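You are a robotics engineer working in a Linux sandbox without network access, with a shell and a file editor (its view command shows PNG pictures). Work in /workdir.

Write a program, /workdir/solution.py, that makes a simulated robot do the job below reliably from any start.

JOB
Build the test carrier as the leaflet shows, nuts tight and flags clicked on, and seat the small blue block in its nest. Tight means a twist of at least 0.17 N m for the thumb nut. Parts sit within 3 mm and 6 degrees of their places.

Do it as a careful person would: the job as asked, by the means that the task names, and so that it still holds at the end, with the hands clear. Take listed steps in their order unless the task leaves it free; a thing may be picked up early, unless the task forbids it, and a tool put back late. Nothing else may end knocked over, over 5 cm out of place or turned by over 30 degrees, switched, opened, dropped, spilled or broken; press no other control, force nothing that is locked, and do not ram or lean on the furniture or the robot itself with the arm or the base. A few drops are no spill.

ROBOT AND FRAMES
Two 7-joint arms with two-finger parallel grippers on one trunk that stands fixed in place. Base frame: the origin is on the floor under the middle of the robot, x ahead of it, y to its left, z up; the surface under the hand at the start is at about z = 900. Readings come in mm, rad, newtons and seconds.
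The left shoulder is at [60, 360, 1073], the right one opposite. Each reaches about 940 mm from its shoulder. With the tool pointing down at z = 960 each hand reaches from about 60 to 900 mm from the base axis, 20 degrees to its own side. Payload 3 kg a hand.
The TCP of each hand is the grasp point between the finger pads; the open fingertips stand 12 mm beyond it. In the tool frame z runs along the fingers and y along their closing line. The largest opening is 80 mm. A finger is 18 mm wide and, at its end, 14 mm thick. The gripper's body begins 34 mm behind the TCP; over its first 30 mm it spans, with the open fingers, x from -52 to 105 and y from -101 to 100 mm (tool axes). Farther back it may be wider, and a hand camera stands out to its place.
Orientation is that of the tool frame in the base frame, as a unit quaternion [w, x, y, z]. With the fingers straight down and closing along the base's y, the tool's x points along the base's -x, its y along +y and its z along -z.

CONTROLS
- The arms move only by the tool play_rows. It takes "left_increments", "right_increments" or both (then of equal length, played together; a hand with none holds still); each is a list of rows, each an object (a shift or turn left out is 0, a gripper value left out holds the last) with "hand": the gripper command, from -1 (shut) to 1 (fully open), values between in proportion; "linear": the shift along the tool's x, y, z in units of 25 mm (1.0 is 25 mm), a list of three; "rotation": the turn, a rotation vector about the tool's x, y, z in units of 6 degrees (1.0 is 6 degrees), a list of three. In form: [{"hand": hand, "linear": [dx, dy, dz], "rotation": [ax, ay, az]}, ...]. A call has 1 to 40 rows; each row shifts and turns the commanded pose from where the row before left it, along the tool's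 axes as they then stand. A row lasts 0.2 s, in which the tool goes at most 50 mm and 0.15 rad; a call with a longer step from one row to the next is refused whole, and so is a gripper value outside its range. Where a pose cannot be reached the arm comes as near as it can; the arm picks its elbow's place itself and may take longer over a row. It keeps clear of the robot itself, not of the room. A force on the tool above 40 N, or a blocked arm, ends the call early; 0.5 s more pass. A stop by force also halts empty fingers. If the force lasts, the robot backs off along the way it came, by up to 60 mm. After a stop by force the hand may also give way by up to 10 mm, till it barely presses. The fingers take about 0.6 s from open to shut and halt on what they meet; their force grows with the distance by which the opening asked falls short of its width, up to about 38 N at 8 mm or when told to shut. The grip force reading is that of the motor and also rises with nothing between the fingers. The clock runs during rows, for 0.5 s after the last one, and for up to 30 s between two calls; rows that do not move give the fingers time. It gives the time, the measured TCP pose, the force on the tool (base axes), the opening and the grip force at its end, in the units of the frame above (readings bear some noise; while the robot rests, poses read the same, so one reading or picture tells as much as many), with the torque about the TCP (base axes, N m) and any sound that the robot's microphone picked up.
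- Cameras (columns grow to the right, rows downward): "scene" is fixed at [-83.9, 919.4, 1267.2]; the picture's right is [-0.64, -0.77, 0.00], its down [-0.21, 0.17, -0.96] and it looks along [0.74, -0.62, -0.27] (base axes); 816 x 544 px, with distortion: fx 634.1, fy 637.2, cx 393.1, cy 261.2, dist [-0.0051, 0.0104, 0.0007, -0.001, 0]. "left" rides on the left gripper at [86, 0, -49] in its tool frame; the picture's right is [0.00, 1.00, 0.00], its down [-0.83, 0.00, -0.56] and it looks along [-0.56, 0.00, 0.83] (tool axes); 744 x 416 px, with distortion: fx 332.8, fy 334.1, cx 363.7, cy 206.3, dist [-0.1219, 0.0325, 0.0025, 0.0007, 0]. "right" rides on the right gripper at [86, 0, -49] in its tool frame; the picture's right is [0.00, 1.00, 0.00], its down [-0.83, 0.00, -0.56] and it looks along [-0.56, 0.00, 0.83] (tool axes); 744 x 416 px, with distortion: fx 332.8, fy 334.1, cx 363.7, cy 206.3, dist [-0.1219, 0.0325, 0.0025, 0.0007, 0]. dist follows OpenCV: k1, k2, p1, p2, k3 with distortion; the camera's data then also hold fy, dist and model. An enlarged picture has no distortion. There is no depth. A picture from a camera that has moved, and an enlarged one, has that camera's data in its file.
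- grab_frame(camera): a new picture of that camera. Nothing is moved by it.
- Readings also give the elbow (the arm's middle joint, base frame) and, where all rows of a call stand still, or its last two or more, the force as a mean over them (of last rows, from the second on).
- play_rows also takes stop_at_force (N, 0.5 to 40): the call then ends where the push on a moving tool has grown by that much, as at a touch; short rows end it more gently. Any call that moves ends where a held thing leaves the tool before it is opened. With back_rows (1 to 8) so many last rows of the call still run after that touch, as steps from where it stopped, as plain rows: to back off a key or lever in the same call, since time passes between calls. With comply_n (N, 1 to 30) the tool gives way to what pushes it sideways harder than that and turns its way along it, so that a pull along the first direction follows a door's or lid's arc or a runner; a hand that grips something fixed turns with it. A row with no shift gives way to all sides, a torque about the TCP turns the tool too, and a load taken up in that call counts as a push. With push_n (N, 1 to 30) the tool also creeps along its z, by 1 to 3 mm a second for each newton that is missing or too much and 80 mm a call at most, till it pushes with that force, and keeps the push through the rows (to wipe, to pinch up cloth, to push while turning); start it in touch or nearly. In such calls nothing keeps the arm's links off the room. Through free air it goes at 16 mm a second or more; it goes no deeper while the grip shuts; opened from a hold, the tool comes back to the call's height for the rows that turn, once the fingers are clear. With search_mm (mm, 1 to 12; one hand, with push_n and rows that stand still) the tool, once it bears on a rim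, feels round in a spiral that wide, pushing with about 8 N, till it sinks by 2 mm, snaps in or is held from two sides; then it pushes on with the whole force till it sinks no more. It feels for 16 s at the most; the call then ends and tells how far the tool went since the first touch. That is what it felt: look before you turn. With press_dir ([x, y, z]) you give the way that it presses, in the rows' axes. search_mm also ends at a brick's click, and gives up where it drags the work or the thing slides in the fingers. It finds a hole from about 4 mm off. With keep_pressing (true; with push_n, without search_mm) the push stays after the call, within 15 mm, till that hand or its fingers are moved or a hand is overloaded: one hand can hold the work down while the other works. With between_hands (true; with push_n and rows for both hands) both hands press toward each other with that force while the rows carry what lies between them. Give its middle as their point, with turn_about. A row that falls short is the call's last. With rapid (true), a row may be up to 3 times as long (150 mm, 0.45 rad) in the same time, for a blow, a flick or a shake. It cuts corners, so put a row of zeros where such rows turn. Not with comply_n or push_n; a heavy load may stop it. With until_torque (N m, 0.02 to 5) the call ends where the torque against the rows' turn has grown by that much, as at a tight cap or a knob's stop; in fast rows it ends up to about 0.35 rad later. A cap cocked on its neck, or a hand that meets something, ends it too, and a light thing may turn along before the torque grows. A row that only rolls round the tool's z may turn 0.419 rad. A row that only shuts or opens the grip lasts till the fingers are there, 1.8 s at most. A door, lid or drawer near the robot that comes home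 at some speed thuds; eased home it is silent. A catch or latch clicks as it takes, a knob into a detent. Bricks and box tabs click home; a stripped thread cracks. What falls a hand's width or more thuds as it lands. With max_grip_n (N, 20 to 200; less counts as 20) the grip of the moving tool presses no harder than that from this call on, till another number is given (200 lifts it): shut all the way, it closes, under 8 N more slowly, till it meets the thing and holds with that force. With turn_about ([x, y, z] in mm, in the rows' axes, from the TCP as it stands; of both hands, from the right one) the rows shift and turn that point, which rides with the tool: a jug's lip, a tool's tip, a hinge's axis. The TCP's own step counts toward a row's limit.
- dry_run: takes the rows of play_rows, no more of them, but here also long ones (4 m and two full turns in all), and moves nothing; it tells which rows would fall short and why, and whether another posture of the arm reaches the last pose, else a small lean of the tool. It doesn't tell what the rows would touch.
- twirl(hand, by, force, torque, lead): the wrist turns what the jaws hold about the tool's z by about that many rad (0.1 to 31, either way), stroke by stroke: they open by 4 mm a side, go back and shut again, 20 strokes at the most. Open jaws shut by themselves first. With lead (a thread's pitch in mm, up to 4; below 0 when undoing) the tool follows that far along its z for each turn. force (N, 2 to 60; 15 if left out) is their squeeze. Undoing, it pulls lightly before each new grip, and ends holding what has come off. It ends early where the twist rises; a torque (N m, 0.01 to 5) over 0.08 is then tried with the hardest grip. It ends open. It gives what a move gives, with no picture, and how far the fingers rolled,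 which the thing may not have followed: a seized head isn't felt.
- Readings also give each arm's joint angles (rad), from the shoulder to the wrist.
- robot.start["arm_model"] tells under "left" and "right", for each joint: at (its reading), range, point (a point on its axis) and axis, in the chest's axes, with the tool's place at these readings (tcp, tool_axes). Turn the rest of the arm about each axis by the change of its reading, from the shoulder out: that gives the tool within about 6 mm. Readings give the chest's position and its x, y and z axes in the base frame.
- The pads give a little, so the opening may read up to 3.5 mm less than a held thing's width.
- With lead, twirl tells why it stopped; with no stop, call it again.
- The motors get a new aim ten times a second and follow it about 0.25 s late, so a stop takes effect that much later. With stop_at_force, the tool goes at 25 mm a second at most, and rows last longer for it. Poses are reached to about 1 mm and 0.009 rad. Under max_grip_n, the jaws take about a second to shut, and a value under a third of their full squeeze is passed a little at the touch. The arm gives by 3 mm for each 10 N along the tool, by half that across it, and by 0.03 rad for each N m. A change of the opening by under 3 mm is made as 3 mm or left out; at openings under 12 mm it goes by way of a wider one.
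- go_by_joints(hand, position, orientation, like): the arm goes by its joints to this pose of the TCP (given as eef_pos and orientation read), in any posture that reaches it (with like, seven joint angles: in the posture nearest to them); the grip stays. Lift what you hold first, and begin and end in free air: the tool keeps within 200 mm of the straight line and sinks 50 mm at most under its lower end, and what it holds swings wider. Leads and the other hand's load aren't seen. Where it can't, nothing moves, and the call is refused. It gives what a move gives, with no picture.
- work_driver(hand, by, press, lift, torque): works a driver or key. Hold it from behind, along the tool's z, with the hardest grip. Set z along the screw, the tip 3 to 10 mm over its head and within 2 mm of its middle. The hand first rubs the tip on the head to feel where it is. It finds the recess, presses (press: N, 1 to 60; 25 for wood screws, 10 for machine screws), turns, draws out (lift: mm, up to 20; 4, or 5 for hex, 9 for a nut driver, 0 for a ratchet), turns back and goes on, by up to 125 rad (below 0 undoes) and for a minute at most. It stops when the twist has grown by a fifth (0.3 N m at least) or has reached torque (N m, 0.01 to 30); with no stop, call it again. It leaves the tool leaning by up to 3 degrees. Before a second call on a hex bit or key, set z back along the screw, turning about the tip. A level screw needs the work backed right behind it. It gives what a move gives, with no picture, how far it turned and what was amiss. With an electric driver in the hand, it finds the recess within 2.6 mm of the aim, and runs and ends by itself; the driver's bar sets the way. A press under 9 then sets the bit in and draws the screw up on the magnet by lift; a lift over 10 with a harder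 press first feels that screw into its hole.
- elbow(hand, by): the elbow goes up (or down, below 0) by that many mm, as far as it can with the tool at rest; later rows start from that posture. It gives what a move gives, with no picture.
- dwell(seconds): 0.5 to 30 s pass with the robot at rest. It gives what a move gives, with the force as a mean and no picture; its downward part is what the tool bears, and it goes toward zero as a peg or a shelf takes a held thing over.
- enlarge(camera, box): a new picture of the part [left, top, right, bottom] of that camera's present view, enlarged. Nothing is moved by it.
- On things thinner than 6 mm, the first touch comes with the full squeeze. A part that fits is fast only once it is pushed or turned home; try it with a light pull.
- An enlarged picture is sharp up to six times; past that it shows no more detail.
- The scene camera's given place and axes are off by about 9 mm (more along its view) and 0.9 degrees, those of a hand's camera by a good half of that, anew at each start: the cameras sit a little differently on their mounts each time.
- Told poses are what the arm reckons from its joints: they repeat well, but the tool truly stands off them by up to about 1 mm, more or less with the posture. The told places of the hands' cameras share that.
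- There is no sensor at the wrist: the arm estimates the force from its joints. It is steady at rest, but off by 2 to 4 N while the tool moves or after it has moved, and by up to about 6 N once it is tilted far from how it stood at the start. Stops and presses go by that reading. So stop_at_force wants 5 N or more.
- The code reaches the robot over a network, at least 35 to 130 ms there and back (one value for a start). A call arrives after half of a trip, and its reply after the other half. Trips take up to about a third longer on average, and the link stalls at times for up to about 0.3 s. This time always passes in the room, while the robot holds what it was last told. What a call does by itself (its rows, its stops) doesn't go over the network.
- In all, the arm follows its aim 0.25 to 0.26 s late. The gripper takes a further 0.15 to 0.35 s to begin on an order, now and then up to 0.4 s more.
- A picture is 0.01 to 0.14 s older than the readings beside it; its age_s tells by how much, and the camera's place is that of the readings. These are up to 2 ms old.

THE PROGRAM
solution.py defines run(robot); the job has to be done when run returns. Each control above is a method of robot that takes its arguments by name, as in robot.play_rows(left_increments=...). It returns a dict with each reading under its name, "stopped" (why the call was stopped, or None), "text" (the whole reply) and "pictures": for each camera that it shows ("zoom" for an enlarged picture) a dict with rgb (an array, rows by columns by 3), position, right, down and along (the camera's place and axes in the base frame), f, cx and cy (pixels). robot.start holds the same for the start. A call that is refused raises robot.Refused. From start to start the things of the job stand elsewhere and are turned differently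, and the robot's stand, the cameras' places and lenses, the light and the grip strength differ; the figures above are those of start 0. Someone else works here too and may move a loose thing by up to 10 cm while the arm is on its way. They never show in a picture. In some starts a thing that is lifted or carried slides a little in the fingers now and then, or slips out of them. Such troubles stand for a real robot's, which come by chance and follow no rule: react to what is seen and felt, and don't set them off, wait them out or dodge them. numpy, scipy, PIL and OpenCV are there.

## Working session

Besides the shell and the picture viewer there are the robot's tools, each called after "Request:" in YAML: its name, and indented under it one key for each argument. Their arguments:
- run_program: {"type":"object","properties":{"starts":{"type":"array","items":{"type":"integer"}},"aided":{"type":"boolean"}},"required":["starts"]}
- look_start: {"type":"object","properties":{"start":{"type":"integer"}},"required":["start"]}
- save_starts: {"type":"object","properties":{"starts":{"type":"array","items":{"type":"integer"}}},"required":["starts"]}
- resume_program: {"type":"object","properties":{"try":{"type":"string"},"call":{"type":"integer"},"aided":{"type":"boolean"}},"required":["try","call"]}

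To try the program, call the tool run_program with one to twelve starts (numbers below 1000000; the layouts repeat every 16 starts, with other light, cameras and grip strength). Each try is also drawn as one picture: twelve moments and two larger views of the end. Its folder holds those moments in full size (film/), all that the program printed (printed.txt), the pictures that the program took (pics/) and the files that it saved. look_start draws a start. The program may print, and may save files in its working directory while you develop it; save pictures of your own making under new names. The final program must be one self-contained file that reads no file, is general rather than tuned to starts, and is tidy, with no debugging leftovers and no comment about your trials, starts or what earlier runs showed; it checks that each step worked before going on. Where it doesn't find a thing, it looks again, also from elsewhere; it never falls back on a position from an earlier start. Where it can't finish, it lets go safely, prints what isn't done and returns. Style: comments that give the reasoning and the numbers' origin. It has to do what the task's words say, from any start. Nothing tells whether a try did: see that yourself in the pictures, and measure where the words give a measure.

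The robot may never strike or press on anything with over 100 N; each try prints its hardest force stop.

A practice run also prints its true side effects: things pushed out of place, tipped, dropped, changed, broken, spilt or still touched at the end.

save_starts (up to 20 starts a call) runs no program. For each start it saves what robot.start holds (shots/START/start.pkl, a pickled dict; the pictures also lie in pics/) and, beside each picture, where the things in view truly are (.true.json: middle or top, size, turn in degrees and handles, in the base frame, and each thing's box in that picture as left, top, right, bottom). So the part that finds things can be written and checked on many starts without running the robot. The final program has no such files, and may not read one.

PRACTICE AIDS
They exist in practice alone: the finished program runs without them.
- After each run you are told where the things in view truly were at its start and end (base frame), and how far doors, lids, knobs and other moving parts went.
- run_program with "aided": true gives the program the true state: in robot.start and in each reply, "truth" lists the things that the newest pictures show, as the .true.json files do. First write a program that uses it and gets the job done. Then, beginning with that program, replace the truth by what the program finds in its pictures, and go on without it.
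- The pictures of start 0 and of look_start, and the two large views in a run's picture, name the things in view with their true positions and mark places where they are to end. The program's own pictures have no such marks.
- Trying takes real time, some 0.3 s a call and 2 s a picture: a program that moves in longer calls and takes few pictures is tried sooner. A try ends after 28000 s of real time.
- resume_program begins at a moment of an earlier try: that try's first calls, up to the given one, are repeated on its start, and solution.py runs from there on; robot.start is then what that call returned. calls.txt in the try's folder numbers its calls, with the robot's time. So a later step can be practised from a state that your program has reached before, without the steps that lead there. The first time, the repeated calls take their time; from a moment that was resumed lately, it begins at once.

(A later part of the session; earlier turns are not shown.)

Request:
run_program:
  starts: [1076,1108,1095,1096,1097,1098,1099,1101,1102,1103,1104,1105]
  aided: true

```text
start 1076: the program ran to its end; ended at 853 s after 407 calls; force stops 0; side effects: none; picture: runs/044_start1076/film.png
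truly, at the start (base frame, mm): belt jig middle [604.0, 191.0, 935.0], turned -88.0 degrees; belt bracket middle [603.0, 311.0, 915.0], turned 13.0 degrees; carrier puck middle [797.0, 40.0, 912.0], turned -103.0 degrees; spacer middle [683.0, -1.0, 908.0], turned -111.0 degrees; washer middle [464.0, 113.0, 914.0], turned -79.0 degrees; spacer middle [472.0, 301.0, 908.0], turned 93.0 degrees; washer middle [475.0, 60.0, 914.0], turned -79.0 degrees; small block middle [580.0, -12.0, 922.0], turned 111.0 degrees; thumb nut middle [479.0, -100.0, 913.0], turned 154.0 degrees; sensor flag middle [583.0, 65.0, 913.0], turned -95.0 degrees; thumb nut middle [704.0, -163.0, 913.0], turned -127.0 degrees; sensor flag middle [611.0, -166.0, 913.0], turned 159.0 degrees; parts rest middle [603.0, 311.0, 906.0], turned 13.0 degrees; carrier leaflet middle [590.0, 594.0, 1033.0], turned -85.0 degrees; parts rest middle [470.0, 86.0, 906.0], turned 11.0 degrees; plastic cup middle [750.0, 320.0, 938.0], turned -90.0 degrees
truly, at the end (base frame, mm): belt jig middle [604.0, 191.0, 935.0], turned -88.0 degrees; belt bracket middle [603.0, 191.0, 926.0], turned 92.0 degrees; carrier puck middle [604.0, 191.0, 956.0], turned -88.0 degrees; spacer middle [605.0, 150.0, 937.0], turned -109.0 degrees; washer middle [602.0, 230.0, 955.0], turned -73.0 degrees; spacer middle [602.0, 230.0, 937.0], turned 96.0 degrees; washer middle [605.0, 150.0, 955.0], turned -74.0 degrees; small block middle [603.0, 190.0, 976.0], turned 2.0 degrees; thumb nut middle [602.0, 230.0, 970.0], turned 165.0 degrees; sensor flag middle [564.0, 190.0, 967.0], turned -168.0 degrees; thumb nut middle [605.0, 151.0, 970.0], turned -133.0 degrees; sensor flag middle [644.0, 192.0, 967.0], turned -123.0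 degrees; carrier leaflet middle [590.0, 594.0, 1033.0], turned -85.0 degrees
truly, parts that move: main switch turns from 0 (shut) to 90 (open) degrees: 0 at the start, 0 to 0 on the way, 0 at the end; sugar syrup pump slides from 0 (shut) to 13 (open) mm: -0 at the start, -0 to -0 on the way, -0 at the end; first lane key slides from 0 (shut) to 5 (open) mm: -0 at the start, -0 to -0 on the way, -0 at the end
The carrier is built, its nuts are tight, its flags clicked on, and the block is in its nest.

start 1108: the program ran to its end; ended at 788 s after 390 calls; force stops 0; side effects: none; picture: runs/044_start1108/film.png
truly, at the start (base frame, mm): belt jig middle [604.0, 191.0, 935.0], turned -88.0 degrees; belt bracket middle [603.0, 311.0, 915.0], turned 13.0 degrees; carrier puck middle [797.0, 40.0, 912.0], turned -103.0 degrees; spacer middle [683.0, -1.0, 908.0], turned -111.0 degrees; washer middle [464.0, 113.0, 914.0], turned -79.0 degrees; spacer middle [472.0, 301.0, 908.0], turned 93.0 degrees; washer middle [475.0, 60.0, 914.0], turned -79.0 degrees; small block middle [580.0, -12.0, 922.0], turned 111.0 degrees; thumb nut middle [479.0, -100.0, 913.0], turned 154.0 degrees; sensor flag middle [583.0, 65.0, 913.0], turned -95.0 degrees; thumb nut middle [704.0, -163.0, 913.0], turned -127.0 degrees; sensor flag middle [611.0, -166.0, 913.0], turned 159.0 degrees; plastic cup middle [750.0, 320.0, 938.0], turned -90.0 degrees; parts rest middle [603.0, 311.0, 906.0], turned 13.0 degrees; plastic cup middle [760.0, 200.0, 938.0], turned -90.0 degrees; spirit measure middle [760.0, 430.0, 944.0], turned -90.0 degrees
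truly, at the end (base frame, mm): belt jig middle [604.0, 191.0, 935.0], turned -87.0 degrees; belt bracket middle [603.0, 191.0, 926.0], turned 92.0 degrees; carrier puck middle [604.0, 191.0, 956.0], turned -87.0 degrees; spacer middle [605.0, 150.0, 937.0], turned -109.0 degrees; washer middle [602.0, 231.0, 955.0], turned -72.0 degrees; spacer middle [602.0, 231.0, 937.0], turned 95.0 degrees; small block middle [604.0, 191.0, 976.0], turned 93.0 degrees; thumb nut middle [602.0, 231.0, 970.0], turned 165.0 degrees; sensor flag middle [564.0, 189.0, 967.0], turned -167.0 degrees; thumb nut middle [605.0, 151.0, 970.0], turned -120.0 degrees; sensor flag middle [644.0, 193.0, 967.0], turned -123.0 degrees; carrier leaflet middle [590.0, 594.0, 1033.0], turned -85.0 degrees
truly, parts that move: main switch turns from 0 (shut) to 90 (open) degrees: 0 at the start, 0 to 0 on the way, 0 at the end; sugar syrup pump slides from 0 (shut) to 13 (open) mm: -0 at the start, -0 to -0 on the way, -0 at the end
The carrier is built, its nuts are tight, its flags clicked on, and the block is in its nest.

start 1095: the program ran to its end; ended at 2381 s after 655 calls; force stops 6, the hardest at 66 N; side effects: tc nut1 on the floor; muddler was pushed out of place; bar spoon was pushed out of place; picture: runs/044_start1095/film.png
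truly, at the start (base frame, mm): belt jig middle [611.0, 164.0, 935.0], turned 170.0 degrees; belt bracket middle [605.0, 261.0, 915.0], turned -6.0 degrees; carrier puck middle [657.0, -97.0, 912.0], turned 68.0 degrees; spacer middle [546.0, -68.0, 908.0], turned 31.0 degrees; washer middle [482.0, 194.0, 914.0], turned -103.0 degrees; spacer middle [495.0, 85.0, 908.0], turned -135.0 degrees; washer middle [470.0, 142.0, 914.0], turned -103.0 degrees; small block middle [660.0, 57.0, 922.0], turned -111.0 degrees; thumb nut middle [646.0, -254.0, 913.0], turned 148.0 degrees; sensor flag middle [557.0, 25.0, 913.0], turned -21.0 degrees; thumb nut middle [532.0, -212.0, 913.0], turned 3.0 degrees; sensor flag middle [470.0, -219.0, 913.0], turned -80.0 degrees; parts rest middle [605.0, 261.0, 906.0], turned -6.0 degrees; parts rest middle [476.0, 168.0, 906.0], turned -13.0 degrees; plastic cup middle [750.0, 270.0, 938.0], turned -90.0 degrees; carrier leaflet middle [570.0, 537.0, 1033.0], turned -83.0 degrees
truly, at the end (base frame, mm): belt jig middle [611.0, 164.0, 935.0], turned 170.0 degrees; belt bracket middle [611.0, 163.0, 926.0], turned -9.0 degrees; carrier puck middle [611.0, 164.0, 957.0], turned 170.0 degrees; spacer middle [650.0, 157.0, 937.0], turned 52.0 degrees; washer middle [571.0, 171.0, 955.0], turned -170.0 degrees; spacer middle [572.0, 170.0, 937.0], turned -129.0 degrees; washer middle [650.0, 157.0, 955.0], turned -174.0 degrees; small block middle [660.0, 57.0, 922.0], turned -111.0 degrees; thumb nut middle [646.0, -254.0, 913.0], turned 148.0 degrees; sensor flag middle [557.0, 25.0, 913.0], turned -21.0 degrees; sensor flag middle [470.0, -219.0, 913.0], turned -80.0 degrees; carrier leaflet middle [650.0, 660.0, 1033.0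], turned -57.0 degrees
truly, parts that move: main switch turns from 0 (shut) to 90 (open) degrees: 0 at the start, 0 to 0 on the way, 0 at the end; first lane key slides from 0 (shut) to 5 (open) mm: -0 at the start, -0 to -0 on the way, -0 at the end; second lane key slides from 0 (shut) to 5 (open) mm: -0 at the start, -0 to -0 on the way, -0 at the end; sugar syrup pump slides from 0 (shut) to 13 (open) mm: -0 at the start, -0 to -0 on the way, -0 at the end
Setback: the thumb nut has not come along.
Setback: a part has slipped out of the left hand.
Setback: the left hand stopped 111 mm short (stopped in row 2 (left hand): the force on the tool passed its limit at 42 N (the readings are from after the stop); the commanded pose is now the measured one).
Setback: the left hand stopped 134 mm short (stopped in row 5 (left hand): the force on the tool passed its limit at 40 N (the readings are from after the stop); the commanded pose is now the measured one).
Setback: the left hand stopped 133 mm short (stopped in row 6 (left hand): the force on the tool passed its limit at 40 N (the readings are from after the stop); the commanded pose is now the measured one).
Setback: the left hand stopped 102 mm short (stopped in row 7 (left hand): the force on the tool passed its limit at 66 N (the readings are from after the stop); the commanded pose is now the measured one).
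Setback: the left hand stopped 91 mm short (stopped in row 7 (left hand): the force on the tool passed its limit at 40 N (the readings are from after the stop); the commanded pose is now the measured one).
Setback: the left hand stopped 72 mm short (stopped in row 3 (left hand): the force on the tool passed its limit at 40 N (the readings are from after the stop); the commanded pose is now the measured one).
Stopped: the thumb nut is nowhere to be seen. Not done: thumb nut, thumb nut, flag, flag, block.

start 1096: the program ran to its end; ended at 781 s after 396 calls; force stops 0; side effects: none; picture: runs/044_start1096/film.png
truly, at the start (base frame, mm): belt jig middle [618.0, 201.0, 935.0], turned -84.0 degrees; belt bracket middle [684.0, 345.0, 915.0], turned -28.0 degrees; carrier puck middle [665.0, 45.0, 912.0], turned -90.0 degrees; spacer middle [593.0, 365.0, 908.0], turned -102.0 degrees; washer middle [512.0, 280.0, 914.0], turned -75.0 degrees; spacer middle [522.0, 112.0, 908.0], turned -139.0 degrees; washer middle [526.0, 228.0, 914.0], turned -75.0 degrees; small block middle [727.0, 186.0, 922.0], turned -4.0 degrees; thumb nut middle [796.0, 130.0, 913.0], turned -113.0 degrees; sensor flag middle [539.0, 68.0, 913.0], turned 152.0 degrees; thumb nut middle [710.0, 245.0, 913.0], turned -112.0 degrees; sensor flag middle [676.0, -158.0, 913.0], turned -72.0 degrees; parts rest middle [519.0, 254.0, 906.0], turned 15.0 degrees; carrier leaflet middle [615.0, 643.0, 1033.0], turned -84.0 degrees; parts rest middle [684.0, 345.0, 906.0], turned -28.0 degrees; plastic cup middle [810.0, 250.0, 938.0], turned -90.0 degrees
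truly, at the end (base frame, mm): belt jig middle [618.0, 201.0, 935.0], turned -84.0 degrees; belt bracket middle [618.0, 201.0, 926.0], turned -83.0 degrees; carrier puck middle [618.0, 202.0, 956.0], turned -84.0 degrees; spacer middle [614.0, 241.0, 937.0], turned -110.0 degrees; washer middle [623.0, 161.0, 955.0], turned -84.0 degrees; spacer middle [623.0, 162.0, 937.0], turned -130.0 degrees; washer middle [614.0, 240.0, 955.0], turned -99.0 degrees; small block middle [618.0, 202.0, 976.0], turned 96.0 degrees; thumb nut middle [623.0, 162.0, 970.0], turned -145.0 degrees; sensor flag middle [578.0, 197.0, 967.0], turned -108.0 degrees; thumb nut middle [614.0, 241.0, 970.0], turned -130.0 degrees; sensor flag middle [658.0, 206.0, 967.0], turned -35.0 degrees; carrier leaflet middle [615.0, 643.0, 1033.0], turned -84.0 degrees
truly, parts that move: first lane key slides from 0 (shut) to 5 (open) mm: -0 at the start, -0 to -0 on the way, -0 at the end; main switch turns from 0 (shut) to 90 (open) degrees: 0 at the start, 0 to 0 on the way, 0 at the end; second lane key slides from 0 (shut) to 5 (open) mm: -0 at the start, -0 to -0 on the way, -0 at the end
The carrier is built, its nuts are tight, its flags clicked on, and the block is in its nest.

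start 1097: the program ran to its end; ended at 964 s after 428 calls; force stops 0; side effects: none; picture: runs/044_start1097/film.png
truly, at the start (base frame, mm): belt jig middle [475.0, 48.0, 935.0], turned 87.0 degrees; belt bracket middle [526.0, 176.0, 915.0], turned -9.0 degrees; carrier puck middle [450.0, -112.0, 912.0], turned 1.0 degrees; spacer middle [617.0, -235.0, 908.0], turned -54.0 degrees; washer middle [368.0, 125.0, 914.0], turned -84.0 degrees; spacer middle [529.0, -222.0, 908.0], turned 70.0 degrees; washer middle [373.0, 71.0, 914.0], turned -84.0 degrees; small block middle [744.0, -105.0, 922.0], turned -88.0 degrees; thumb nut middle [526.0, -307.0, 913.0], turned -75.0 degrees; sensor flag middle [595.0, -28.0, 913.0], turned 24.0 degrees; thumb nut middle [394.0, -193.0, 913.0], turned -99.0 degrees; sensor flag middle [581.0, -178.0, 913.0], turned 133.0 degrees; plastic cup middle [650.0, 170.0, 938.0], turned -90.0 degrees; parts rest middle [526.0, 176.0, 906.0], turned -9.0 degrees; spirit measure middle [660.0, 280.0, 944.0], turned -90.0 degrees; carrier leaflet middle [477.0, 461.0, 1033.0], turned -84.0 degrees
truly, at the end (base frame, mm): belt jig middle [475.0, 48.0, 935.0], turned 87.0 degrees; belt bracket middle [475.0, 48.0, 926.0], turned 87.0 degrees; carrier puck middle [475.0, 48.0, 956.0], turned 87.0 degrees; spacer middle [473.0, 8.0, 937.0], turned -28.0 degrees; washer middle [472.0, 9.0, 955.0], turned -94.0 degrees; spacer middle [477.0, 88.0, 937.0], turned 97.0 degrees; washer middle [477.0, 88.0, 955.0], turned -111.0 degrees; small block middle [475.0, 48.0, 976.0], turned -93.0 degrees; thumb nut middle [473.0, 8.0, 970.0], turned -60.0 degrees; sensor flag middle [435.0, 51.0, 967.0], turned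 111.0 degrees; thumb nut middle [477.0, 88.0, 970.0], turned 36.0 degrees; sensor flag middle [515.0, 46.0, 967.0], turned 159.0 degrees; carrier leaflet middle [477.0, 461.0, 1033.0], turned -84.0 degrees
truly, parts that move: sugar syrup pump slides from 0 (shut) to 13 (open) mm: -0 at the start, -0 to -0 on the way, -0 at the end; main switch turns from 0 (shut) to 90 (open) degrees: 0 at the start, 0 to 0 on the way, 0 at the end; first lane key slides from 0 (shut) to 5 (open) mm: -0 at the start, -0 to -0 on the way, -0 at the end
Setback: the thumb nut has moved.
Setback: the thumb nut has slid so far that the hand has no room.
The carrier is built, its nuts are tight, its flags clicked on, and the block is in its nest.

start 1098: the program ran to its end; ended at 922 s after 439 calls; force stops 0; side effects: none; picture: runs/044_start1098/film.png
truly, at the start (base frame, mm): belt jig middle [672.0, 73.0, 935.0], turned 86.0 degrees; belt bracket middle [560.0, 248.0, 915.0], turned -27.0 degrees; carrier puck middle [574.0, -92.0, 912.0], turned 78.0 degrees; spacer middle [730.0, 183.0, 908.0], turned 86.0 degrees; washer middle [562.0, 168.0, 914.0], turned -93.0 degrees; spacer middle [845.0, 72.0, 908.0], turned 154.0 degrees; washer middle [559.0, 114.0, 914.0], turned -93.0 degrees; small block middle [769.0, 38.0, 922.0], turned -11.0 degrees; thumb nut middle [642.0, -204.0, 913.0], turned 8.0 degrees; sensor flag middle [720.0, -37.0, 913.0], turned -110.0 degrees; thumb nut middle [672.0, -48.0, 913.0], turned -14.0 degrees; sensor flag middle [552.0, 56.0, 913.0], turned -61.0 degrees; parts rest middle [560.0, 248.0, 906.0], turned -27.0 degrees; parts rest middle [560.0, 141.0, 906.0], turned -3.0 degrees; carrier leaflet middle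 [629.0, 528.0, 1033.0], turned -90.0 degrees; plastic cup middle [800.0, 270.0, 938.0], turned -90.0 degrees
truly, at the end (base frame, mm): belt jig middle [672.0, 73.0, 935.0], turned 86.0 degrees; belt bracket middle [672.0, 73.0, 926.0], turned -93.0 degrees; carrier puck middle [672.0, 73.0, 956.0], turned 86.0 degrees; spacer middle [674.0, 113.0, 937.0], turned 98.0 degrees; washer middle [669.0, 33.0, 955.0], turned -94.0 degrees; spacer middle [669.0, 33.0, 937.0], turned 156.0 degrees; washer middle [675.0, 113.0, 955.0], turned -111.0 degrees; small block middle [672.0, 73.0, 976.0], turned 86.0 degrees; thumb nut middle [669.0, 33.0, 970.0], turned -6.0 degrees; sensor flag middle [712.0, 70.0, 967.0], turned -176.0 degrees; thumb nut middle [675.0, 113.0, 970.0], turned -26.0 degrees; sensor flag middle [632.0, 76.0, 967.0], turned -54.0 degrees; carrier leaflet middle [629.0, 528.0, 1033.0], turned -90.0 degrees
truly, parts that move: main switch turns from 0 (shut) to 90 (open) degrees: 0 at the start, 0 to 0 on the way, 0 at the end; sugar syrup pump slides from 0 (shut) to 13 (open) mm: -0 at the start, -0 to -0 on the way, -0 at the end
Setback: the spacer cannot be made out between the fingers.
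Setback: the spacer cannot be made out between the fingers.
Setback: the flag has moved.
The carrier is built, its nuts are tight, its flags clicked on, and the block is in its nest.

start 1099: the program ran to its end; ended at 758 s after 385 calls; force stops 0; side effects: none; picture: runs/044_start1099/film.png
truly, at the start (base frame, mm): belt jig middle [531.0, 176.0, 935.0], turned -91.0 degrees; belt bracket middle [579.0, 306.0, 915.0], turned -30.0 degrees; carrier puck middle [705.0, 51.0, 912.0], turned -64.0 degrees; spacer middle [425.0, 27.0, 908.0], turned 140.0 degrees; washer middle [433.0, 142.0, 914.0], turned -88.0 degrees; spacer middle [569.0, 3.0, 908.0], turned 10.0 degrees; washer middle [435.0, 88.0, 914.0], turned -88.0 degrees; small block middle [485.0, 4.0, 922.0], turned -96.0 degrees; thumb nut middle [702.0, -143.0, 913.0], turned -99.0 degrees; sensor flag middle [621.0, 146.0, 913.0], turned 51.0 degrees; thumb nut middle [604.0, -102.0, 913.0], turned 71.0 degrees; sensor flag middle [435.0, -113.0, 913.0], turned -54.0 degrees; parts rest middle [579.0, 306.0, 906.0], turned -30.0 degrees; carrier leaflet middle [524.0, 604.0, 1033.0], turned -84.0 degrees; parts rest middle [434.0, 115.0, 906.0], turned 2.0 degrees; plastic cup middle [700.0, 320.0, 938.0], turned -90.0 degrees
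truly, at the end (base frame, mm): belt jig middle [530.0, 176.0, 935.0], turned -91.0 degrees; belt bracket middle [530.0, 175.0, 926.0], turned -91.0 degrees; carrier puck middle [530.0, 176.0, 956.0], turned -91.0 degrees; spacer middle [529.0, 136.0, 937.0], turned 154.0 degrees; washer middle [531.0, 215.0, 955.0], turned -62.0 degrees; spacer middle [531.0, 216.0, 937.0], turned 24.0 degrees; washer middle [530.0, 136.0, 955.0], turned -77.0 degrees; small block middle [531.0, 176.0, 976.0], turned 178.0 degrees; thumb nut middle [530.0, 136.0, 970.0], turned -90.0 degrees; sensor flag middle [490.0, 177.0, 967.0], turned 65.0 degrees; thumb nut middle [531.0, 216.0, 970.0], turned 83.0 degrees; sensor flag middle [570.0, 175.0, 967.0], turned -40.0 degrees; carrier leaflet middle [524.0, 604.0, 1033.0], turned -84.0 degrees
truly, parts that move: sugar syrup pump slides from 0 (shut) to 13 (open) mm: -0 at the start, -0 to -0 on the way, -0 at the end; main switch turns from 0 (shut) to 90 (open) degrees: 0 at the start, 0 to 0 on the way, 0 at the end; first lane key slides from 0 (shut) to 5 (open) mm: -0 at the start, -0 to -0 on the way, -0 at the end
The carrier is built, its nuts are tight, its flags clicked on, and the block is in its nest.

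start 1101: the program ran to its end; ended at 856 s after 409 calls; force stops 0; side effects: none; picture: runs/044_start1101/film.png
truly, at the start (base frame, mm): belt jig middle [551.0, 84.0, 935.0], turned 12.0 degrees; belt bracket middle [492.0, 197.0, 915.0], turned -14.0 degrees; carrier puck middle [506.0, -190.0, 912.0], turned 101.0 degrees; spacer middle [505.0, -37.0, 908.0], turned -165.0 degrees; washer middle [423.0, 75.0, 914.0], turned -103.0 degrees; spacer middle [709.0, -13.0, 908.0], turned 4.0 degrees; washer middle [412.0, 23.0, 914.0], turned -103.0 degrees; small block middle [802.0, 50.0, 922.0], turned 18.0 degrees; thumb nut middle [775.0, -248.0, 913.0], turned -105.0 degrees; sensor flag middle [763.0, -57.0, 913.0], turned -167.0 degrees; thumb nut middle [631.0, -129.0, 913.0], turned 0.0 degrees; sensor flag middle [408.0, -151.0, 913.0], turned -37.0 degrees; spirit measure middle [710.0, 330.0, 944.0], turned -90.0 degrees; plastic cup middle [700.0, 220.0, 938.0], turned -90.0 degrees; sugar syrup pump middle [922.0, 200.0, 1115.0], slid to -0.0 (shut 0.0, open 13.0); carrier leaflet middle [539.0, 502.0, 1033.0], turned -87.0 degrees
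truly, at the end (base frame, mm): belt jig middle [551.0, 84.0, 935.0], turned 12.0 degrees; belt bracket middle [551.0, 84.0, 926.0], turned 12.0 degrees; carrier puck middle [551.0, 85.0, 956.0], turned -168.0 degrees; spacer middle [590.0, 93.0, 937.0], turned -168.0 degrees; washer middle [590.0, 93.0, 955.0], turned 28.0 degrees; spacer middle [512.0, 76.0, 937.0], turned 17.0 degrees; washer middle [512.0, 76.0, 955.0], turned -167.0 degrees; small block middle [552.0, 84.0, 976.0], turned 12.0 degrees; thumb nut middle [512.0, 76.0, 970.0], turned -84.0 degrees; sensor flag middle [559.0, 45.0, 967.0], turned -110.0 degrees; thumb nut middle [590.0, 93.0, 970.0], turned -38.0 degrees; sensor flag middle [543.0, 124.0, 967.0], turned -26.0 degrees; carrier leaflet middle [539.0, 502.0, 1033.0], turned -87.0 degrees
truly, parts that move: sugar syrup pump slides from 0 (shut) to 13 (open) mm: -0 at the start, -0 to -0 on the way, -0 at the end; main switch turns from 0 (shut) to 90 (open) degrees: 0 at the start, 0 to 0 on the way, 0 at the end; first cup carrier slides from 0 (shut) to 395 (open) mm: 0 at the start, 0 to 0 on the way, 0 at the end
Setback: the thumb nut has not come along.
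The carrier is built, its nuts are tight, its flags clicked on, and the block is in its nest.

start 1102: the program ran to its end; ended at 771 s after 401 calls; force stops 0; side effects: none; picture: runs/044_start1102/film.png
truly, at the start (base frame, mm): belt jig middle [474.0, 139.0, 935.0], turned -100.0 degrees; belt bracket middle [416.0, 275.0, 915.0], turned -10.0 degrees; carrier puck middle [781.0, -11.0, 912.0], turned -72.0 degrees; spacer middle [399.0, 25.0, 908.0], turned 41.0 degrees; washer middle [366.0, 131.0, 914.0], turned -90.0 degrees; spacer middle [429.0, -34.0, 908.0], turned -37.0 degrees; washer middle [366.0, 77.0, 914.0], turned -90.0 degrees; small block middle [592.0, 107.0, 922.0], turned 100.0 degrees; thumb nut middle [406.0, -103.0, 913.0], turned 178.0 degrees; sensor flag middle [682.0, 86.0, 913.0], turned -46.0 degrees; thumb nut middle [516.0, -151.0, 913.0], turned 64.0 degrees; sensor flag middle [511.0, -217.0, 913.0], turned 43.0 degrees; parts rest middle [416.0, 275.0, 906.0], turned -10.0 degrees; plastic cup middle [650.0, 320.0, 938.0], turned -90.0 degrees; plastic cup middle [660.0, 200.0, 938.0], turned -90.0 degrees; carrier leaflet middle [467.0, 558.0, 1033.0], turned -84.0 degrees
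truly, at the end (base frame, mm): belt jig middle [474.0, 139.0, 935.0], turned -100.0 degrees; belt bracket middle [474.0, 139.0, 926.0], turned -100.0 degrees; carrier puck middle [473.0, 138.0, 956.0], turned -100.0 degrees; spacer middle [481.0, 178.0, 937.0], turned 47.0 degrees; washer middle [480.0, 178.0, 955.0], turned -74.0 degrees; spacer middle [467.0, 99.0, 937.0], turned -31.0 degrees; washer middle [466.0, 99.0, 955.0], turned -98.0 degrees; small block middle [473.0, 138.0, 976.0], turned 170.0 degrees; thumb nut middle [481.0, 178.0, 970.0], turned -169.0 degrees; sensor flag middle [434.0, 145.0, 967.0], turned -116.0 degrees; thumb nut middle [467.0, 99.0, 970.0], turned 61.0 degrees; sensor flag middle [513.0, 131.0, 967.0], turned 63.0 degrees; carrier leaflet middle [467.0, 558.0, 1033.0], turned -84.0 degrees; parts rest middle [416.0, 275.0, 906.0], turned -10.0 degrees
truly, parts that move: sugar syrup pump slides from 0 (shut) to 13 (open) mm: -0 at the start, -0 to -0 on the way, -0 at the end; main switch turns from 0 (shut) to 90 (open) degrees: 0 at the start, 0 to 0 on the way, 0 at the end; first lane key slides from 0 (shut) to 5 (open) mm: -0 at the start, -0 to -0 on the way, -0 at the end; second lane key slides from 0 (shut) to 5 (open) mm: -0 at the start, -0 to -0 on the way, -0 at the end
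The carrier is built, its nuts are tight, its flags clicked on, and the block is in its nest.

start 1103: the program ran to its end; ended at 870 s after 429 calls; force stops 0; side effects: none; picture: runs/044_start1103/film.png
truly, at the start (base frame, mm): belt jig middle [623.0, 32.0, 935.0], turned -100.0 degrees; belt bracket middle [561.0, 160.0, 915.0], turned -14.0 degrees; carrier puck middle [706.0, -183.0, 912.0], turned -153.0 degrees; spacer middle [867.0, -71.0, 908.0], turned -64.0 degrees; washer middle [527.0, 31.0, 914.0], turned -106.0 degrees; spacer middle [547.0, -78.0, 908.0], turned -4.0 degrees; washer middle [513.0, -21.0, 914.0], turned -106.0 degrees; small block middle [769.0, -61.0, 922.0], turned 68.0 degrees; thumb nut middle [501.0, -179.0, 913.0], turned -165.0 degrees; sensor flag middle [732.0, 87.0, 913.0], turned 70.0 degrees; thumb nut middle [572.0, -144.0, 913.0], turned 107.0 degrees; sensor flag middle [605.0, -308.0, 913.0], turned 57.0 degrees; parts rest middle [561.0, 160.0, 906.0], turned -14.0 degrees; carrier leaflet middle [624.0, 427.0, 1033.0], turned -87.0 degrees; plastic cup middle [800.0, 170.0, 938.0], turned -90.0 degrees; parts rest middle [520.0, 5.0, 906.0], turned -16.0 degrees
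truly, at the end (base frame, mm): belt jig middle [623.0, 32.0, 935.0], turned -99.0 degrees; belt bracket middle [623.0, 31.0, 926.0], turned 81.0 degrees; carrier puck middle [623.0, 31.0, 956.0], turned -99.0 degrees; spacer middle [617.0, -8.0, 937.0], turned -65.0 degrees; washer middle [629.0, 71.0, 955.0], turned -71.0 degrees; spacer middle [630.0, 71.0, 937.0], turned 18.0 degrees; washer middle [617.0, -7.0, 955.0], turned -100.0 degrees; small block middle [623.0, 31.0, 976.0], turned 81.0 degrees; thumb nut middle [617.0, -8.0, 970.0], turned 176.0 degrees; sensor flag middle [583.0, 38.0, 967.0], turned 60.0 degrees; thumb nut middle [630.0, 71.0, 970.0], turned 105.0 degrees; sensor flag middle [662.0, 25.0, 967.0], turned 93.0 degrees; carrier leaflet middle [624.0, 427.0, 1033.0], turned -87.0 degrees
truly, parts that move: main switch turns from 0 (shut) to 90 (open) degrees: 0 at the start, 0 to 0 on the way, 0 at the end; first lane key slides from 0 (shut) to 5 (open) mm: -0 at the start, -0 to -0 on the way, -0 at the end
Setback: the bracket does not go on.
Setback: the bracket does not go on.
The carrier is built, its nuts are tight, its flags clicked on, and the block is in its nest.

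start 1104: the program ran to its end; ended at 969 s after 456 calls; force stops 0; side effects: none; picture: runs/044_start1104/film.png
truly, at the start (base frame, mm): belt jig middle [684.0, 220.0, 935.0], turned -76.0 degrees; belt bracket middle [575.0, 375.0, 915.0], turned -2.0 degrees; carrier puck middle [658.0, 62.0, 912.0], turned -174.0 degrees; spacer middle [551.0, 23.0, 908.0], turned -44.0 degrees; washer middle [535.0, 169.0, 914.0], turned -91.0 degrees; spacer middle [553.0, 226.0, 908.0], turned 94.0 degrees; washer middle [533.0, 115.0, 914.0], turned -91.0 degrees; small block middle [942.0, 119.0, 922.0], turned -138.0 degrees; thumb nut middle [557.0, -66.0, 913.0], turned -30.0 degrees; sensor flag middle [649.0, -32.0, 913.0], turned 125.0 degrees; thumb nut middle [654.0, -153.0, 913.0], turned 57.0 degrees; sensor flag middle [702.0, -47.0, 913.0], turned -103.0 degrees; parts rest middle [575.0, 375.0, 906.0], turned -2.0 degrees; carrier leaflet middle [631.0, 655.0, 1033.0], turned -87.0 degrees; plastic cup middle [800.0, 370.0, 938.0], turned -90.0 degrees; parts rest middle [534.0, 142.0, 906.0], turned -1.0 degrees
truly, at the end (base frame, mm): belt jig middle [684.0, 220.0, 935.0], turned -76.0 degrees; belt bracket middle [684.0, 219.0, 926.0], turned 104.0 degrees; carrier puck middle [684.0, 220.0, 956.0], turned -76.0 degrees; spacer middle [694.0, 181.0, 937.0], turned -46.0 degrees; washer middle [674.0, 258.0, 955.0], turned -70.0 degrees; spacer middle [675.0, 258.0, 937.0], turned 109.0 degrees; washer middle [694.0, 181.0, 955.0], turned -76.0 degrees; small block middle [684.0, 219.0, 976.0], turned -76.0 degrees; thumb nut middle [675.0, 259.0, 970.0], turned -23.0 degrees; sensor flag middle [646.0, 211.0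, 967.0], turned 168.0 degrees; thumb nut middle [694.0, 181.0, 970.0], turned 61.0 degrees; sensor flag middle [723.0, 229.0, 967.0], turned -89.0 degrees; carrier leaflet middle [631.0, 655.0, 1033.0], turned -87.0 degrees; parts rest middle [575.0, 375.0, 906.0], turned -2.0 degrees
truly, parts that move: main switch turns from 0 (shut) to 90 (open) degrees: 0 at the start, 0 to 0 on the way, 0 at the end; first lane key slides from 0 (shut) to 5 (open) mm: -0 at the start, -0 to -0 on the way, -0 at the end; second lane key slides from 0 (shut) to 5 (open) mm: -0 at the start, -0 to -0 on the way, -0 at the end; sugar syrup pump slides from 0 (shut) to 13 (open) mm: -0 at the start, -0 to -0 on the way, -0 at the end
Setback: the flag has moved.
The carrier is built, its nuts are tight, its flags clicked on, and the block is in its nest.

start 1105: the program ran to its end; ended at 1113 s after 502 calls; force stops 0; side effects: none; picture: runs/044_start1105/film.png
truly, at the start (base frame, mm): belt jig middle [638.0, 48.0, 935.0], turned 90.0 degrees; belt bracket middle [599.0, 179.0, 915.0], turned 2.0 degrees; carrier puck middle [648.0, -107.0, 912.0], turned -4.0 degrees; spacer middle [517.0, -118.0, 908.0], turned 74.0 degrees; washer middle [532.0, 105.0, 914.0], turned -101.0 degrees; spacer middle [789.0, 6.0, 908.0], turned 33.0 degrees; washer middle [521.0, 53.0, 914.0], turned -101.0 degrees; small block middle [892.0, 7.0, 922.0], turned -83.0 degrees; thumb nut middle [707.0, -245.0, 913.0], turned 165.0 degrees; sensor flag middle [774.0, -112.0, 913.0], turned -152.0 degrees; thumb nut middle [660.0, -192.0, 913.0], turned 104.0 degrees; sensor flag middle [541.0, -63.0, 913.0], turned 161.0 degrees; parts rest middle [599.0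, 179.0, 906.0], turned 2.0 degrees; plastic cup middle [800.0, 220.0, 938.0], turned -90.0 degrees; carrier leaflet middle [611.0, 484.0, 1033.0], turned -85.0 degrees; spirit measure middle [810.0, 330.0, 944.0], turned -90.0 degrees
truly, at the end (base frame, mm): belt jig middle [638.0, 48.0, 935.0], turned 90.0 degrees; belt bracket middle [638.0, 48.0, 926.0], turned 90.0 degrees; carrier puck middle [638.0, 48.0, 956.0], turned 90.0 degrees; spacer middle [638.0, 8.0, 937.0], turned 88.0 degrees; washer middle [637.0, 88.0, 955.0], turned -109.0 degrees; spacer middle [638.0, 88.0, 937.0], turned 48.0 degrees; washer middle [637.0, 8.0, 955.0], turned -73.0 degrees; small block middle [637.0, 49.0, 976.0], turned -91.0 degrees; thumb nut middle [638.0, 8.0, 970.0], turned 174.0 degrees; sensor flag middle [598.0, 48.0, 967.0], turned -138.0 degrees; thumb nut middle [638.0, 88.0, 970.0], turned 96.0 degrees; sensor flag middle [678.0, 48.0, 967.0], turned -110.0 degrees; carrier leaflet middle [611.0, 484.0, 1033.0], turned -85.0 degrees
truly, parts that move: main switch turns from 0 (shut) to 90 (open) degrees: 0 at the start, 0 to 0 on the way, 0 at the end; sugar syrup pump slides from 0 (shut) to 13 (open) mm: -0 at the start, -0 to -0 on the way, -0 at the end; first lane key slides from 0 (shut) to 5 (open) mm: -0 at the start, -0 to -0 on the way, -0 at the end
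Setback: the left hand stopped 9 mm short (None).
Setback: the block is not in its place.
Setback: the fingers closed to 48.3 mm on the block.
The carrier is built, its nuts are tight, its flags clicked on, and the block is in its nest.
```

```bash
cd /workdir; n=$(grep -n "> pick thumb nut" runs/044_start1095/log.txt | head -1 | cut -d: -f1); sed -n "$n,$((n+75))p" runs/044_start1095/log.txt | sed 's/play_ //; s/  */ /g' | cut -c1-230
```

```text
> pick thumb nut [883 real, 54 cpu]
> choose_grasp thumb nut [883 real, 54 cpu]
 grasp left yaw 315 bends [0 0 0 0 0 0 0] room 18.0 cost 0.0
 #174 t377 l n12 hand40 [ 534.4 -211. 1024.7 50.6 0.1 0.1] F [-0.7, 1.3, -0.9] w 39.7 J [0.6, 0.7, 0.4] sw 37 (4s) 
 #175 look 48 left
 recheck v48 thumb nut 0.5; thumb nut 0.4; flag 0.6; ERR [1. 0.8 0.5] yaw 0.0 truetilt 0
 #176 t378 l n3 hand40 [ 534.3 -211. 1024.7 50.6 0.1 -0. ] F [-0.9, 1.5, -0.9] w 39.7 J [0.6, 0.7, 0.4] sw 37 (1s) 
 #177 t383 l n18 stop10 [ 533.9 -211.2 940.9 50.7 0.1 -0. ] F [0.3, 0.1, -0.3] w 39.7 J [0.6, 0.8, 0.4] sw 42 (6s) 
 #178 look 49 left
 fit v49 0.89 thumb nut [ 532.3 -211.1 900.4 0. -0. 0. ] ERR [0.3 0.9 0.9] yaw 0.0 truetilt 0;
 #179 t384 l n3 [ 533. -210.9 941.9 50.3 0.1 -0. ] F [0.1, 0.1, -0.1] w 39.7 J [0.6, 0.8, 0.4] sw 42 (2s) 
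 #180 t385 l n4 stop10 [ 532.8 -211. 926.2 50.4 0.1 -0. ] F [-0.3, -0.7, -0.6] w 39.7 J [0.6, 0.8, 0.4] sw 43 (2s) 
 #181 t387 l n1 hand0 [ 532.8 -211. 926. 50.4 0.1 -0. ] F [-0.4, -0.7, -1.0] w 24.2 J [0.6, 0.8, 0.4] sw 43 (2s) 
 #182 l play_rows RAISED a part has slipped out of the left hand [ 532.8 -210.7 953.8 50.3 0.1 -0. ] w 0.0 stopped in row 7 (left hand): the held thing left the tool; the commanded pose is now the measured one
 #183 t390 l n1 hand9 [ 532.8 -210.7 953.6 50.3 0.1 -0. ] F [0.8, 2.3, -0.3] w 9.9 J [0.6, 0.8, 0.4] sw 42 (2s) 
 #184 t392 l n7 [ 532.2 -211.6 1026.1 50.4 0.1 -0. ] F [0.1, 0.7, -0.7] w 9.9 J [0.6, 0.7, 0.4] sw 36 (2s) 
!!! Setback: the thumb nut has not come along.
> relocate thumb nut [913 real, 54 cpu]
> search [913 real, 54 cpu]
 #185 t398 l n26 hand80 [ 538.5 -211. 1109.8 -70.2 20.2 0.2] F [0.5, -0.8, -1.1] w 80.0 J [0.6, 0.6, 0.6] sw 55 (8s) 
 #186 look 50 left
 #187 t401 l n12 hand80 [ 558.3 -127.4 1109.9 -15.3 0.3 0.1] F [0.4, 0.7, -0.1] w 80.0 J [0.4, 0.5, 0.5] sw 44 (5s) 
 #188 look 51 left
 #189 t404 l n13 hand80 [ 458.3 -164.8 1110.9 67.7 -0.1 -0.2] F [-0.7, 0.6, -0.5] w 80.0 J [0.6, 0.3, 0.4] sw 29 (3s) 
 #190 look 52 left
 recheck v50 thumb nut 0.5; flag 1.0;
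 #191 t417 l n11 hand80 [ 530.1 -176.3 1009.3 4. -9.7 -0.2] F [0.3, 0.4, -0.5] w 80.0 J [0.4, 0.6, 0.6] sw 59 (14s) 
 #192 look 53 left
 #193 t420 l n13 hand80 [ 498.1 -197.7 1010.6 81.8 -10.2 -0.4] F [0.2, 0.9, 0.1] w 80.0 J [0.7, 0.5, 0.3] sw 30 (5s) 
 #194 look 54 left
 #195 t426 l n22 hand80 [ 556.4 -194.4 1009.6 -56.9 -10. -0. ] F [0.1, 0.8, -1.6] w 80.0 J [0.4, 0.8, 0.7] sw 64 (6s) 
 #196 look 55 left
 fit v53 0.86 thumb nut [ 541.6 -208.6 911.7 178.4 89.3 0. ] ERR [ 0.1 -0.2 -0.1] yaw -0.0 truetilt 90;
 fit v53 0.34 thumb nut [ 528. -195.5 911.5 -93.7 89.3 0. ] ERR [-0.9 -1. -0.4] yaw 0.0 truetilt 90;
 fit v53 0.38 thumb nut [ 531.6 -195.6 910.8 -94.4 89.3 0. ] ERR [ 2.6 -1.1 -1.1] yaw 0.0 truetilt 90;
 fit v53 0.41 thumb nut [ 529.9 -192.1 911.6 -89.3 89.3 -0. ] ERR [ 2. 2.4 -0.2] yaw 0.0 truetilt 90;
 fit v53 0.42 thumb nut [ 526.4 -191.9 910.8 -91. 89.3 -0. ] ERR [-1.9 2.6 -1.1] yaw -0.0 truetilt 90;
 fit v53 0.41 thumb nut [ 524.6 -195.2 910.7 -87.4 89.3 0. ] ERR [-2.8 -0.7 -1.1] yaw 0.0 truetilt 90;
 fit v53 0.41 thumb nut [ 526.7 -198.9 911.8 -90.9 89.3 -0. ] ERR [-1.5 -4.4 -0. ] yaw -0.0 truetilt 90;
 fit v53 0.38 thumb nut [ 530.6 -198.7 910.4 -94.6 89.3 -0. ] ERR [ 1.6 -4.2 -1.5] yaw 0.0 truetilt 90;
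 fit v53 0.41 thumb nut [ 534.7 -194.3 910.8 -90.1 89.3 -0. ] ERR [ 6.7 0.2 -1. ] yaw -0.0 truetilt 90;
 fit v53 0.38 thumb nut [ 535.1 -192.5 912.2 -95.4 89.3 0. ] ERR [5.8 2. 0.4] yaw -0.0 truetilt 90;
 fit v53 0.42 thumb nut [ 531.7 -189.9 910.6 -93.6 89.3 -0. ] ERR [ 2.9 4.7 -1.3] yaw 0.0 truetilt 90;
 fit v53 0.42 thumb nut [ 528.6 -189.1 911.7 -86.5 89.3 -0. ] ERR [ 1.4 5.5 -0.1] yaw -0.0 truetilt 90;
 fit v53 0.47 thumb nut [ 523.6 -189.7 910.4 -92.3 89.3 0. ] ERR [-4.9 4.8 -1.5] yaw 0.0 truetilt 90;
 fit v53 0.44 thumb nut [ 523.3 -191.6 911.7 -95.7 89.3 -0. ] ERR [-6.1 3. -0.1] yaw 0.0 truetilt 90;
 fit v53 0.39 thumb nut [ 520.6 -195.8 911.7 -91.7 89.3 0. ] ERR [-7.8 -1.3 -0.1] yaw 0.0 truetilt 90;
 fit v53 0.38 thumb nut [ 523. -197.6 911.8 -97.5 89.3 0. ] ERR [-6.8 -3. 0. ] yaw -0.0 truetilt 90;
 fit v53 0.36 thumb nut [ 524.8 -201.3 910.6 -87.7 89.3 0. ] ERR [-2.7 -6.8 -1.2] yaw -0.0 truetilt 90;
 fit v53 0.29 thumb nut [ 528.6 -201.3 911.4 -91.7 89.3 -0. ] ERR [ 0.2 -6.8 -0.4] yaw 0.0 truetilt 90;
 fit v53 0.33 thumb nut [ 531.4 -200. 911.7 -92. 89.3 0. ] ERR [ 3. -5.5 -0.2] yaw 0.0 truetilt 90;
 fit v53 0.37 thumb nut [ 534.6 -198.1 911.2 -90.7 89.3 0. ] ERR [ 6.4 -3.6 -0.6] yaw -0.0 truetilt 90;
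 fit v53 0.43 thumb nut [ 512.7 -207.9 911.7 -0.7 89.3 0. ] ERR [-1.8 -0. -0.1] yaw -0.0 truetilt 90;
 fit v53 0.33 thumb nut [ 518.4 -206.9 912.2 -2.7 89.3 -0. ] ERR [3.9 0.5 0.4] yaw -0.0 truetilt 90;
 fit v53 0.44 thumb nut [ 514.5 -202.5 911. -6.3 89.3 -0. ] ERR [-0.1 4. -0.8] yaw -0.0 truetilt 90;
 fit v53 0.40 thumb nut [ 513.3 -203. 911.1 -4.6 89.3 0. ] ERR [-1.3 3.9 -0.7] yaw -0.0 truetilt 90;
 fit v53 0.43 thumb nut [ 512.7 -207.9 911.8 -0.6 89.3 -0. ] ERR [-1.8 -0. -0.1] yaw -0.0 truetilt 90;
 fit v53 0.41 thumb nut [ 512.5 -212.9 912.3 -1.1 89.3 -0. ] ERR [-2. -5.1 0.5] yaw 0.0 truetilt 90;
 fit v53 0.39 thumb nut [ 514.4 -213. 911.2 -2. 89.3 -0. ] ERR [-0.1 -5.5 -0.7] yaw 0.0 truetilt 90;
 fit v53 0.36 thumb nut [ 522.2 -207.7 911.4 -3.1 89.3 0. ] ERR [ 7.6 -0.5 -0.5] yaw -0.0 truetilt 90;
 fit v53 0.32 thumb nut [ 521.4 -203.2 911. -3.8 89.3 -0. ] ERR [ 6.8 3.9 -0.8] yaw 0.0 truetilt 90;
 fit v53 0.43 thumb nut [ 516.6 -202.6 910.9 -2.8 89.3 -0. ] ERR [ 2.1 4.8 -0.9] yaw 0.0 truetilt 90;
 fit v53 0.46 thumb nut [ 514.3 -203.1 910.8 0.6 89.3 0. ] ERR [-0.2 5.1 -1. ] yaw 0.0 truetilt 90;
 fit v53 0.51 thumb nut [ 512.4 -203.4 910.9 1.7 89.3 -0. ] ERR [-2.1 4.9 -0.9] yaw 0.0 truetilt 90;
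 fit v53 0.42 thumb nut [ 508.7 -203. 910.7 -3.8 89.3 -0. ] ERR [-5.8 4.1 -1.2] yaw -0.0 truetilt 90;
 fit v53 0.38 thumb nut [ 507.8 -207.9 911.7 -1.4 89.3 0. ] ERR [-6.7 -0.3 -0.1] yaw 0.0 truetilt 90;
 fit v53 0.35 thumb nut [ 508.8 -213.2 912.2 1.1 89.3 -0. ] ERR [-5.7 -4.9 0.3] yaw 0.0 truetilt 90;
 fit v53 0.41 thumb nut [ 512.5 -213.3 912. -0.9 89.3 -0. ] ERR [-2. -5.5 0.2] yaw 0.0 truetilt 90;
 fit v53 0.40 thumb nut [ 514.2 -213.5 911.2 -5.4 89.3 -0. ] ERR [-0.3 -6.7 -0.6] yaw -0.0 truetilt 90;
 fit v53 0.38 thumb nut [ 517.7 -214.1 911.6 -0.9 89.3 -0. ] ERR [ 3.2 -6.3 -0.2] yaw -0.0 truetilt 90;
 fit v53 0.30 thumb nut [ 520.5 -213.5 911.7 4.2 89.3 -0. ] ERR [ 6. -4.5 -0.1] yaw 0.0 truetilt 90;
 fit v53 0.41 thumb nut [ 526.8 -222.5 911.5 88.7 89.3 0. ] ERR [-0.9 -1. -0.4] yaw 0.0 truetilt 90;
 fit v53 0.34 thumb nut [ 529.2 -222.4 910.6 86. 89.3 -0. ] ERR [ 2.1 -0.9 -1.2] yaw -0.0 truetilt 90;
 fit v53 0.46 thumb nut [ 528.5 -219.8 911. 86.4 89.3 -0. ] ERR [ 1.3 1.7 -0.8] yaw -0.0 truetilt 90;
 fit v53 0.47 thumb nut [ 526.4 -218.8 912.3 86.9 89.3 0. ] ERR [-0.9 2.6 0.5] yaw -0.0 truetilt 90;
 fit v53 0.42 thumb nut [ 523.4 -223. 910.9 85.5 89.3 -0. ] ERR [-3.5 -1.5 -1. ] yaw -0.0 truetilt 90;
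```

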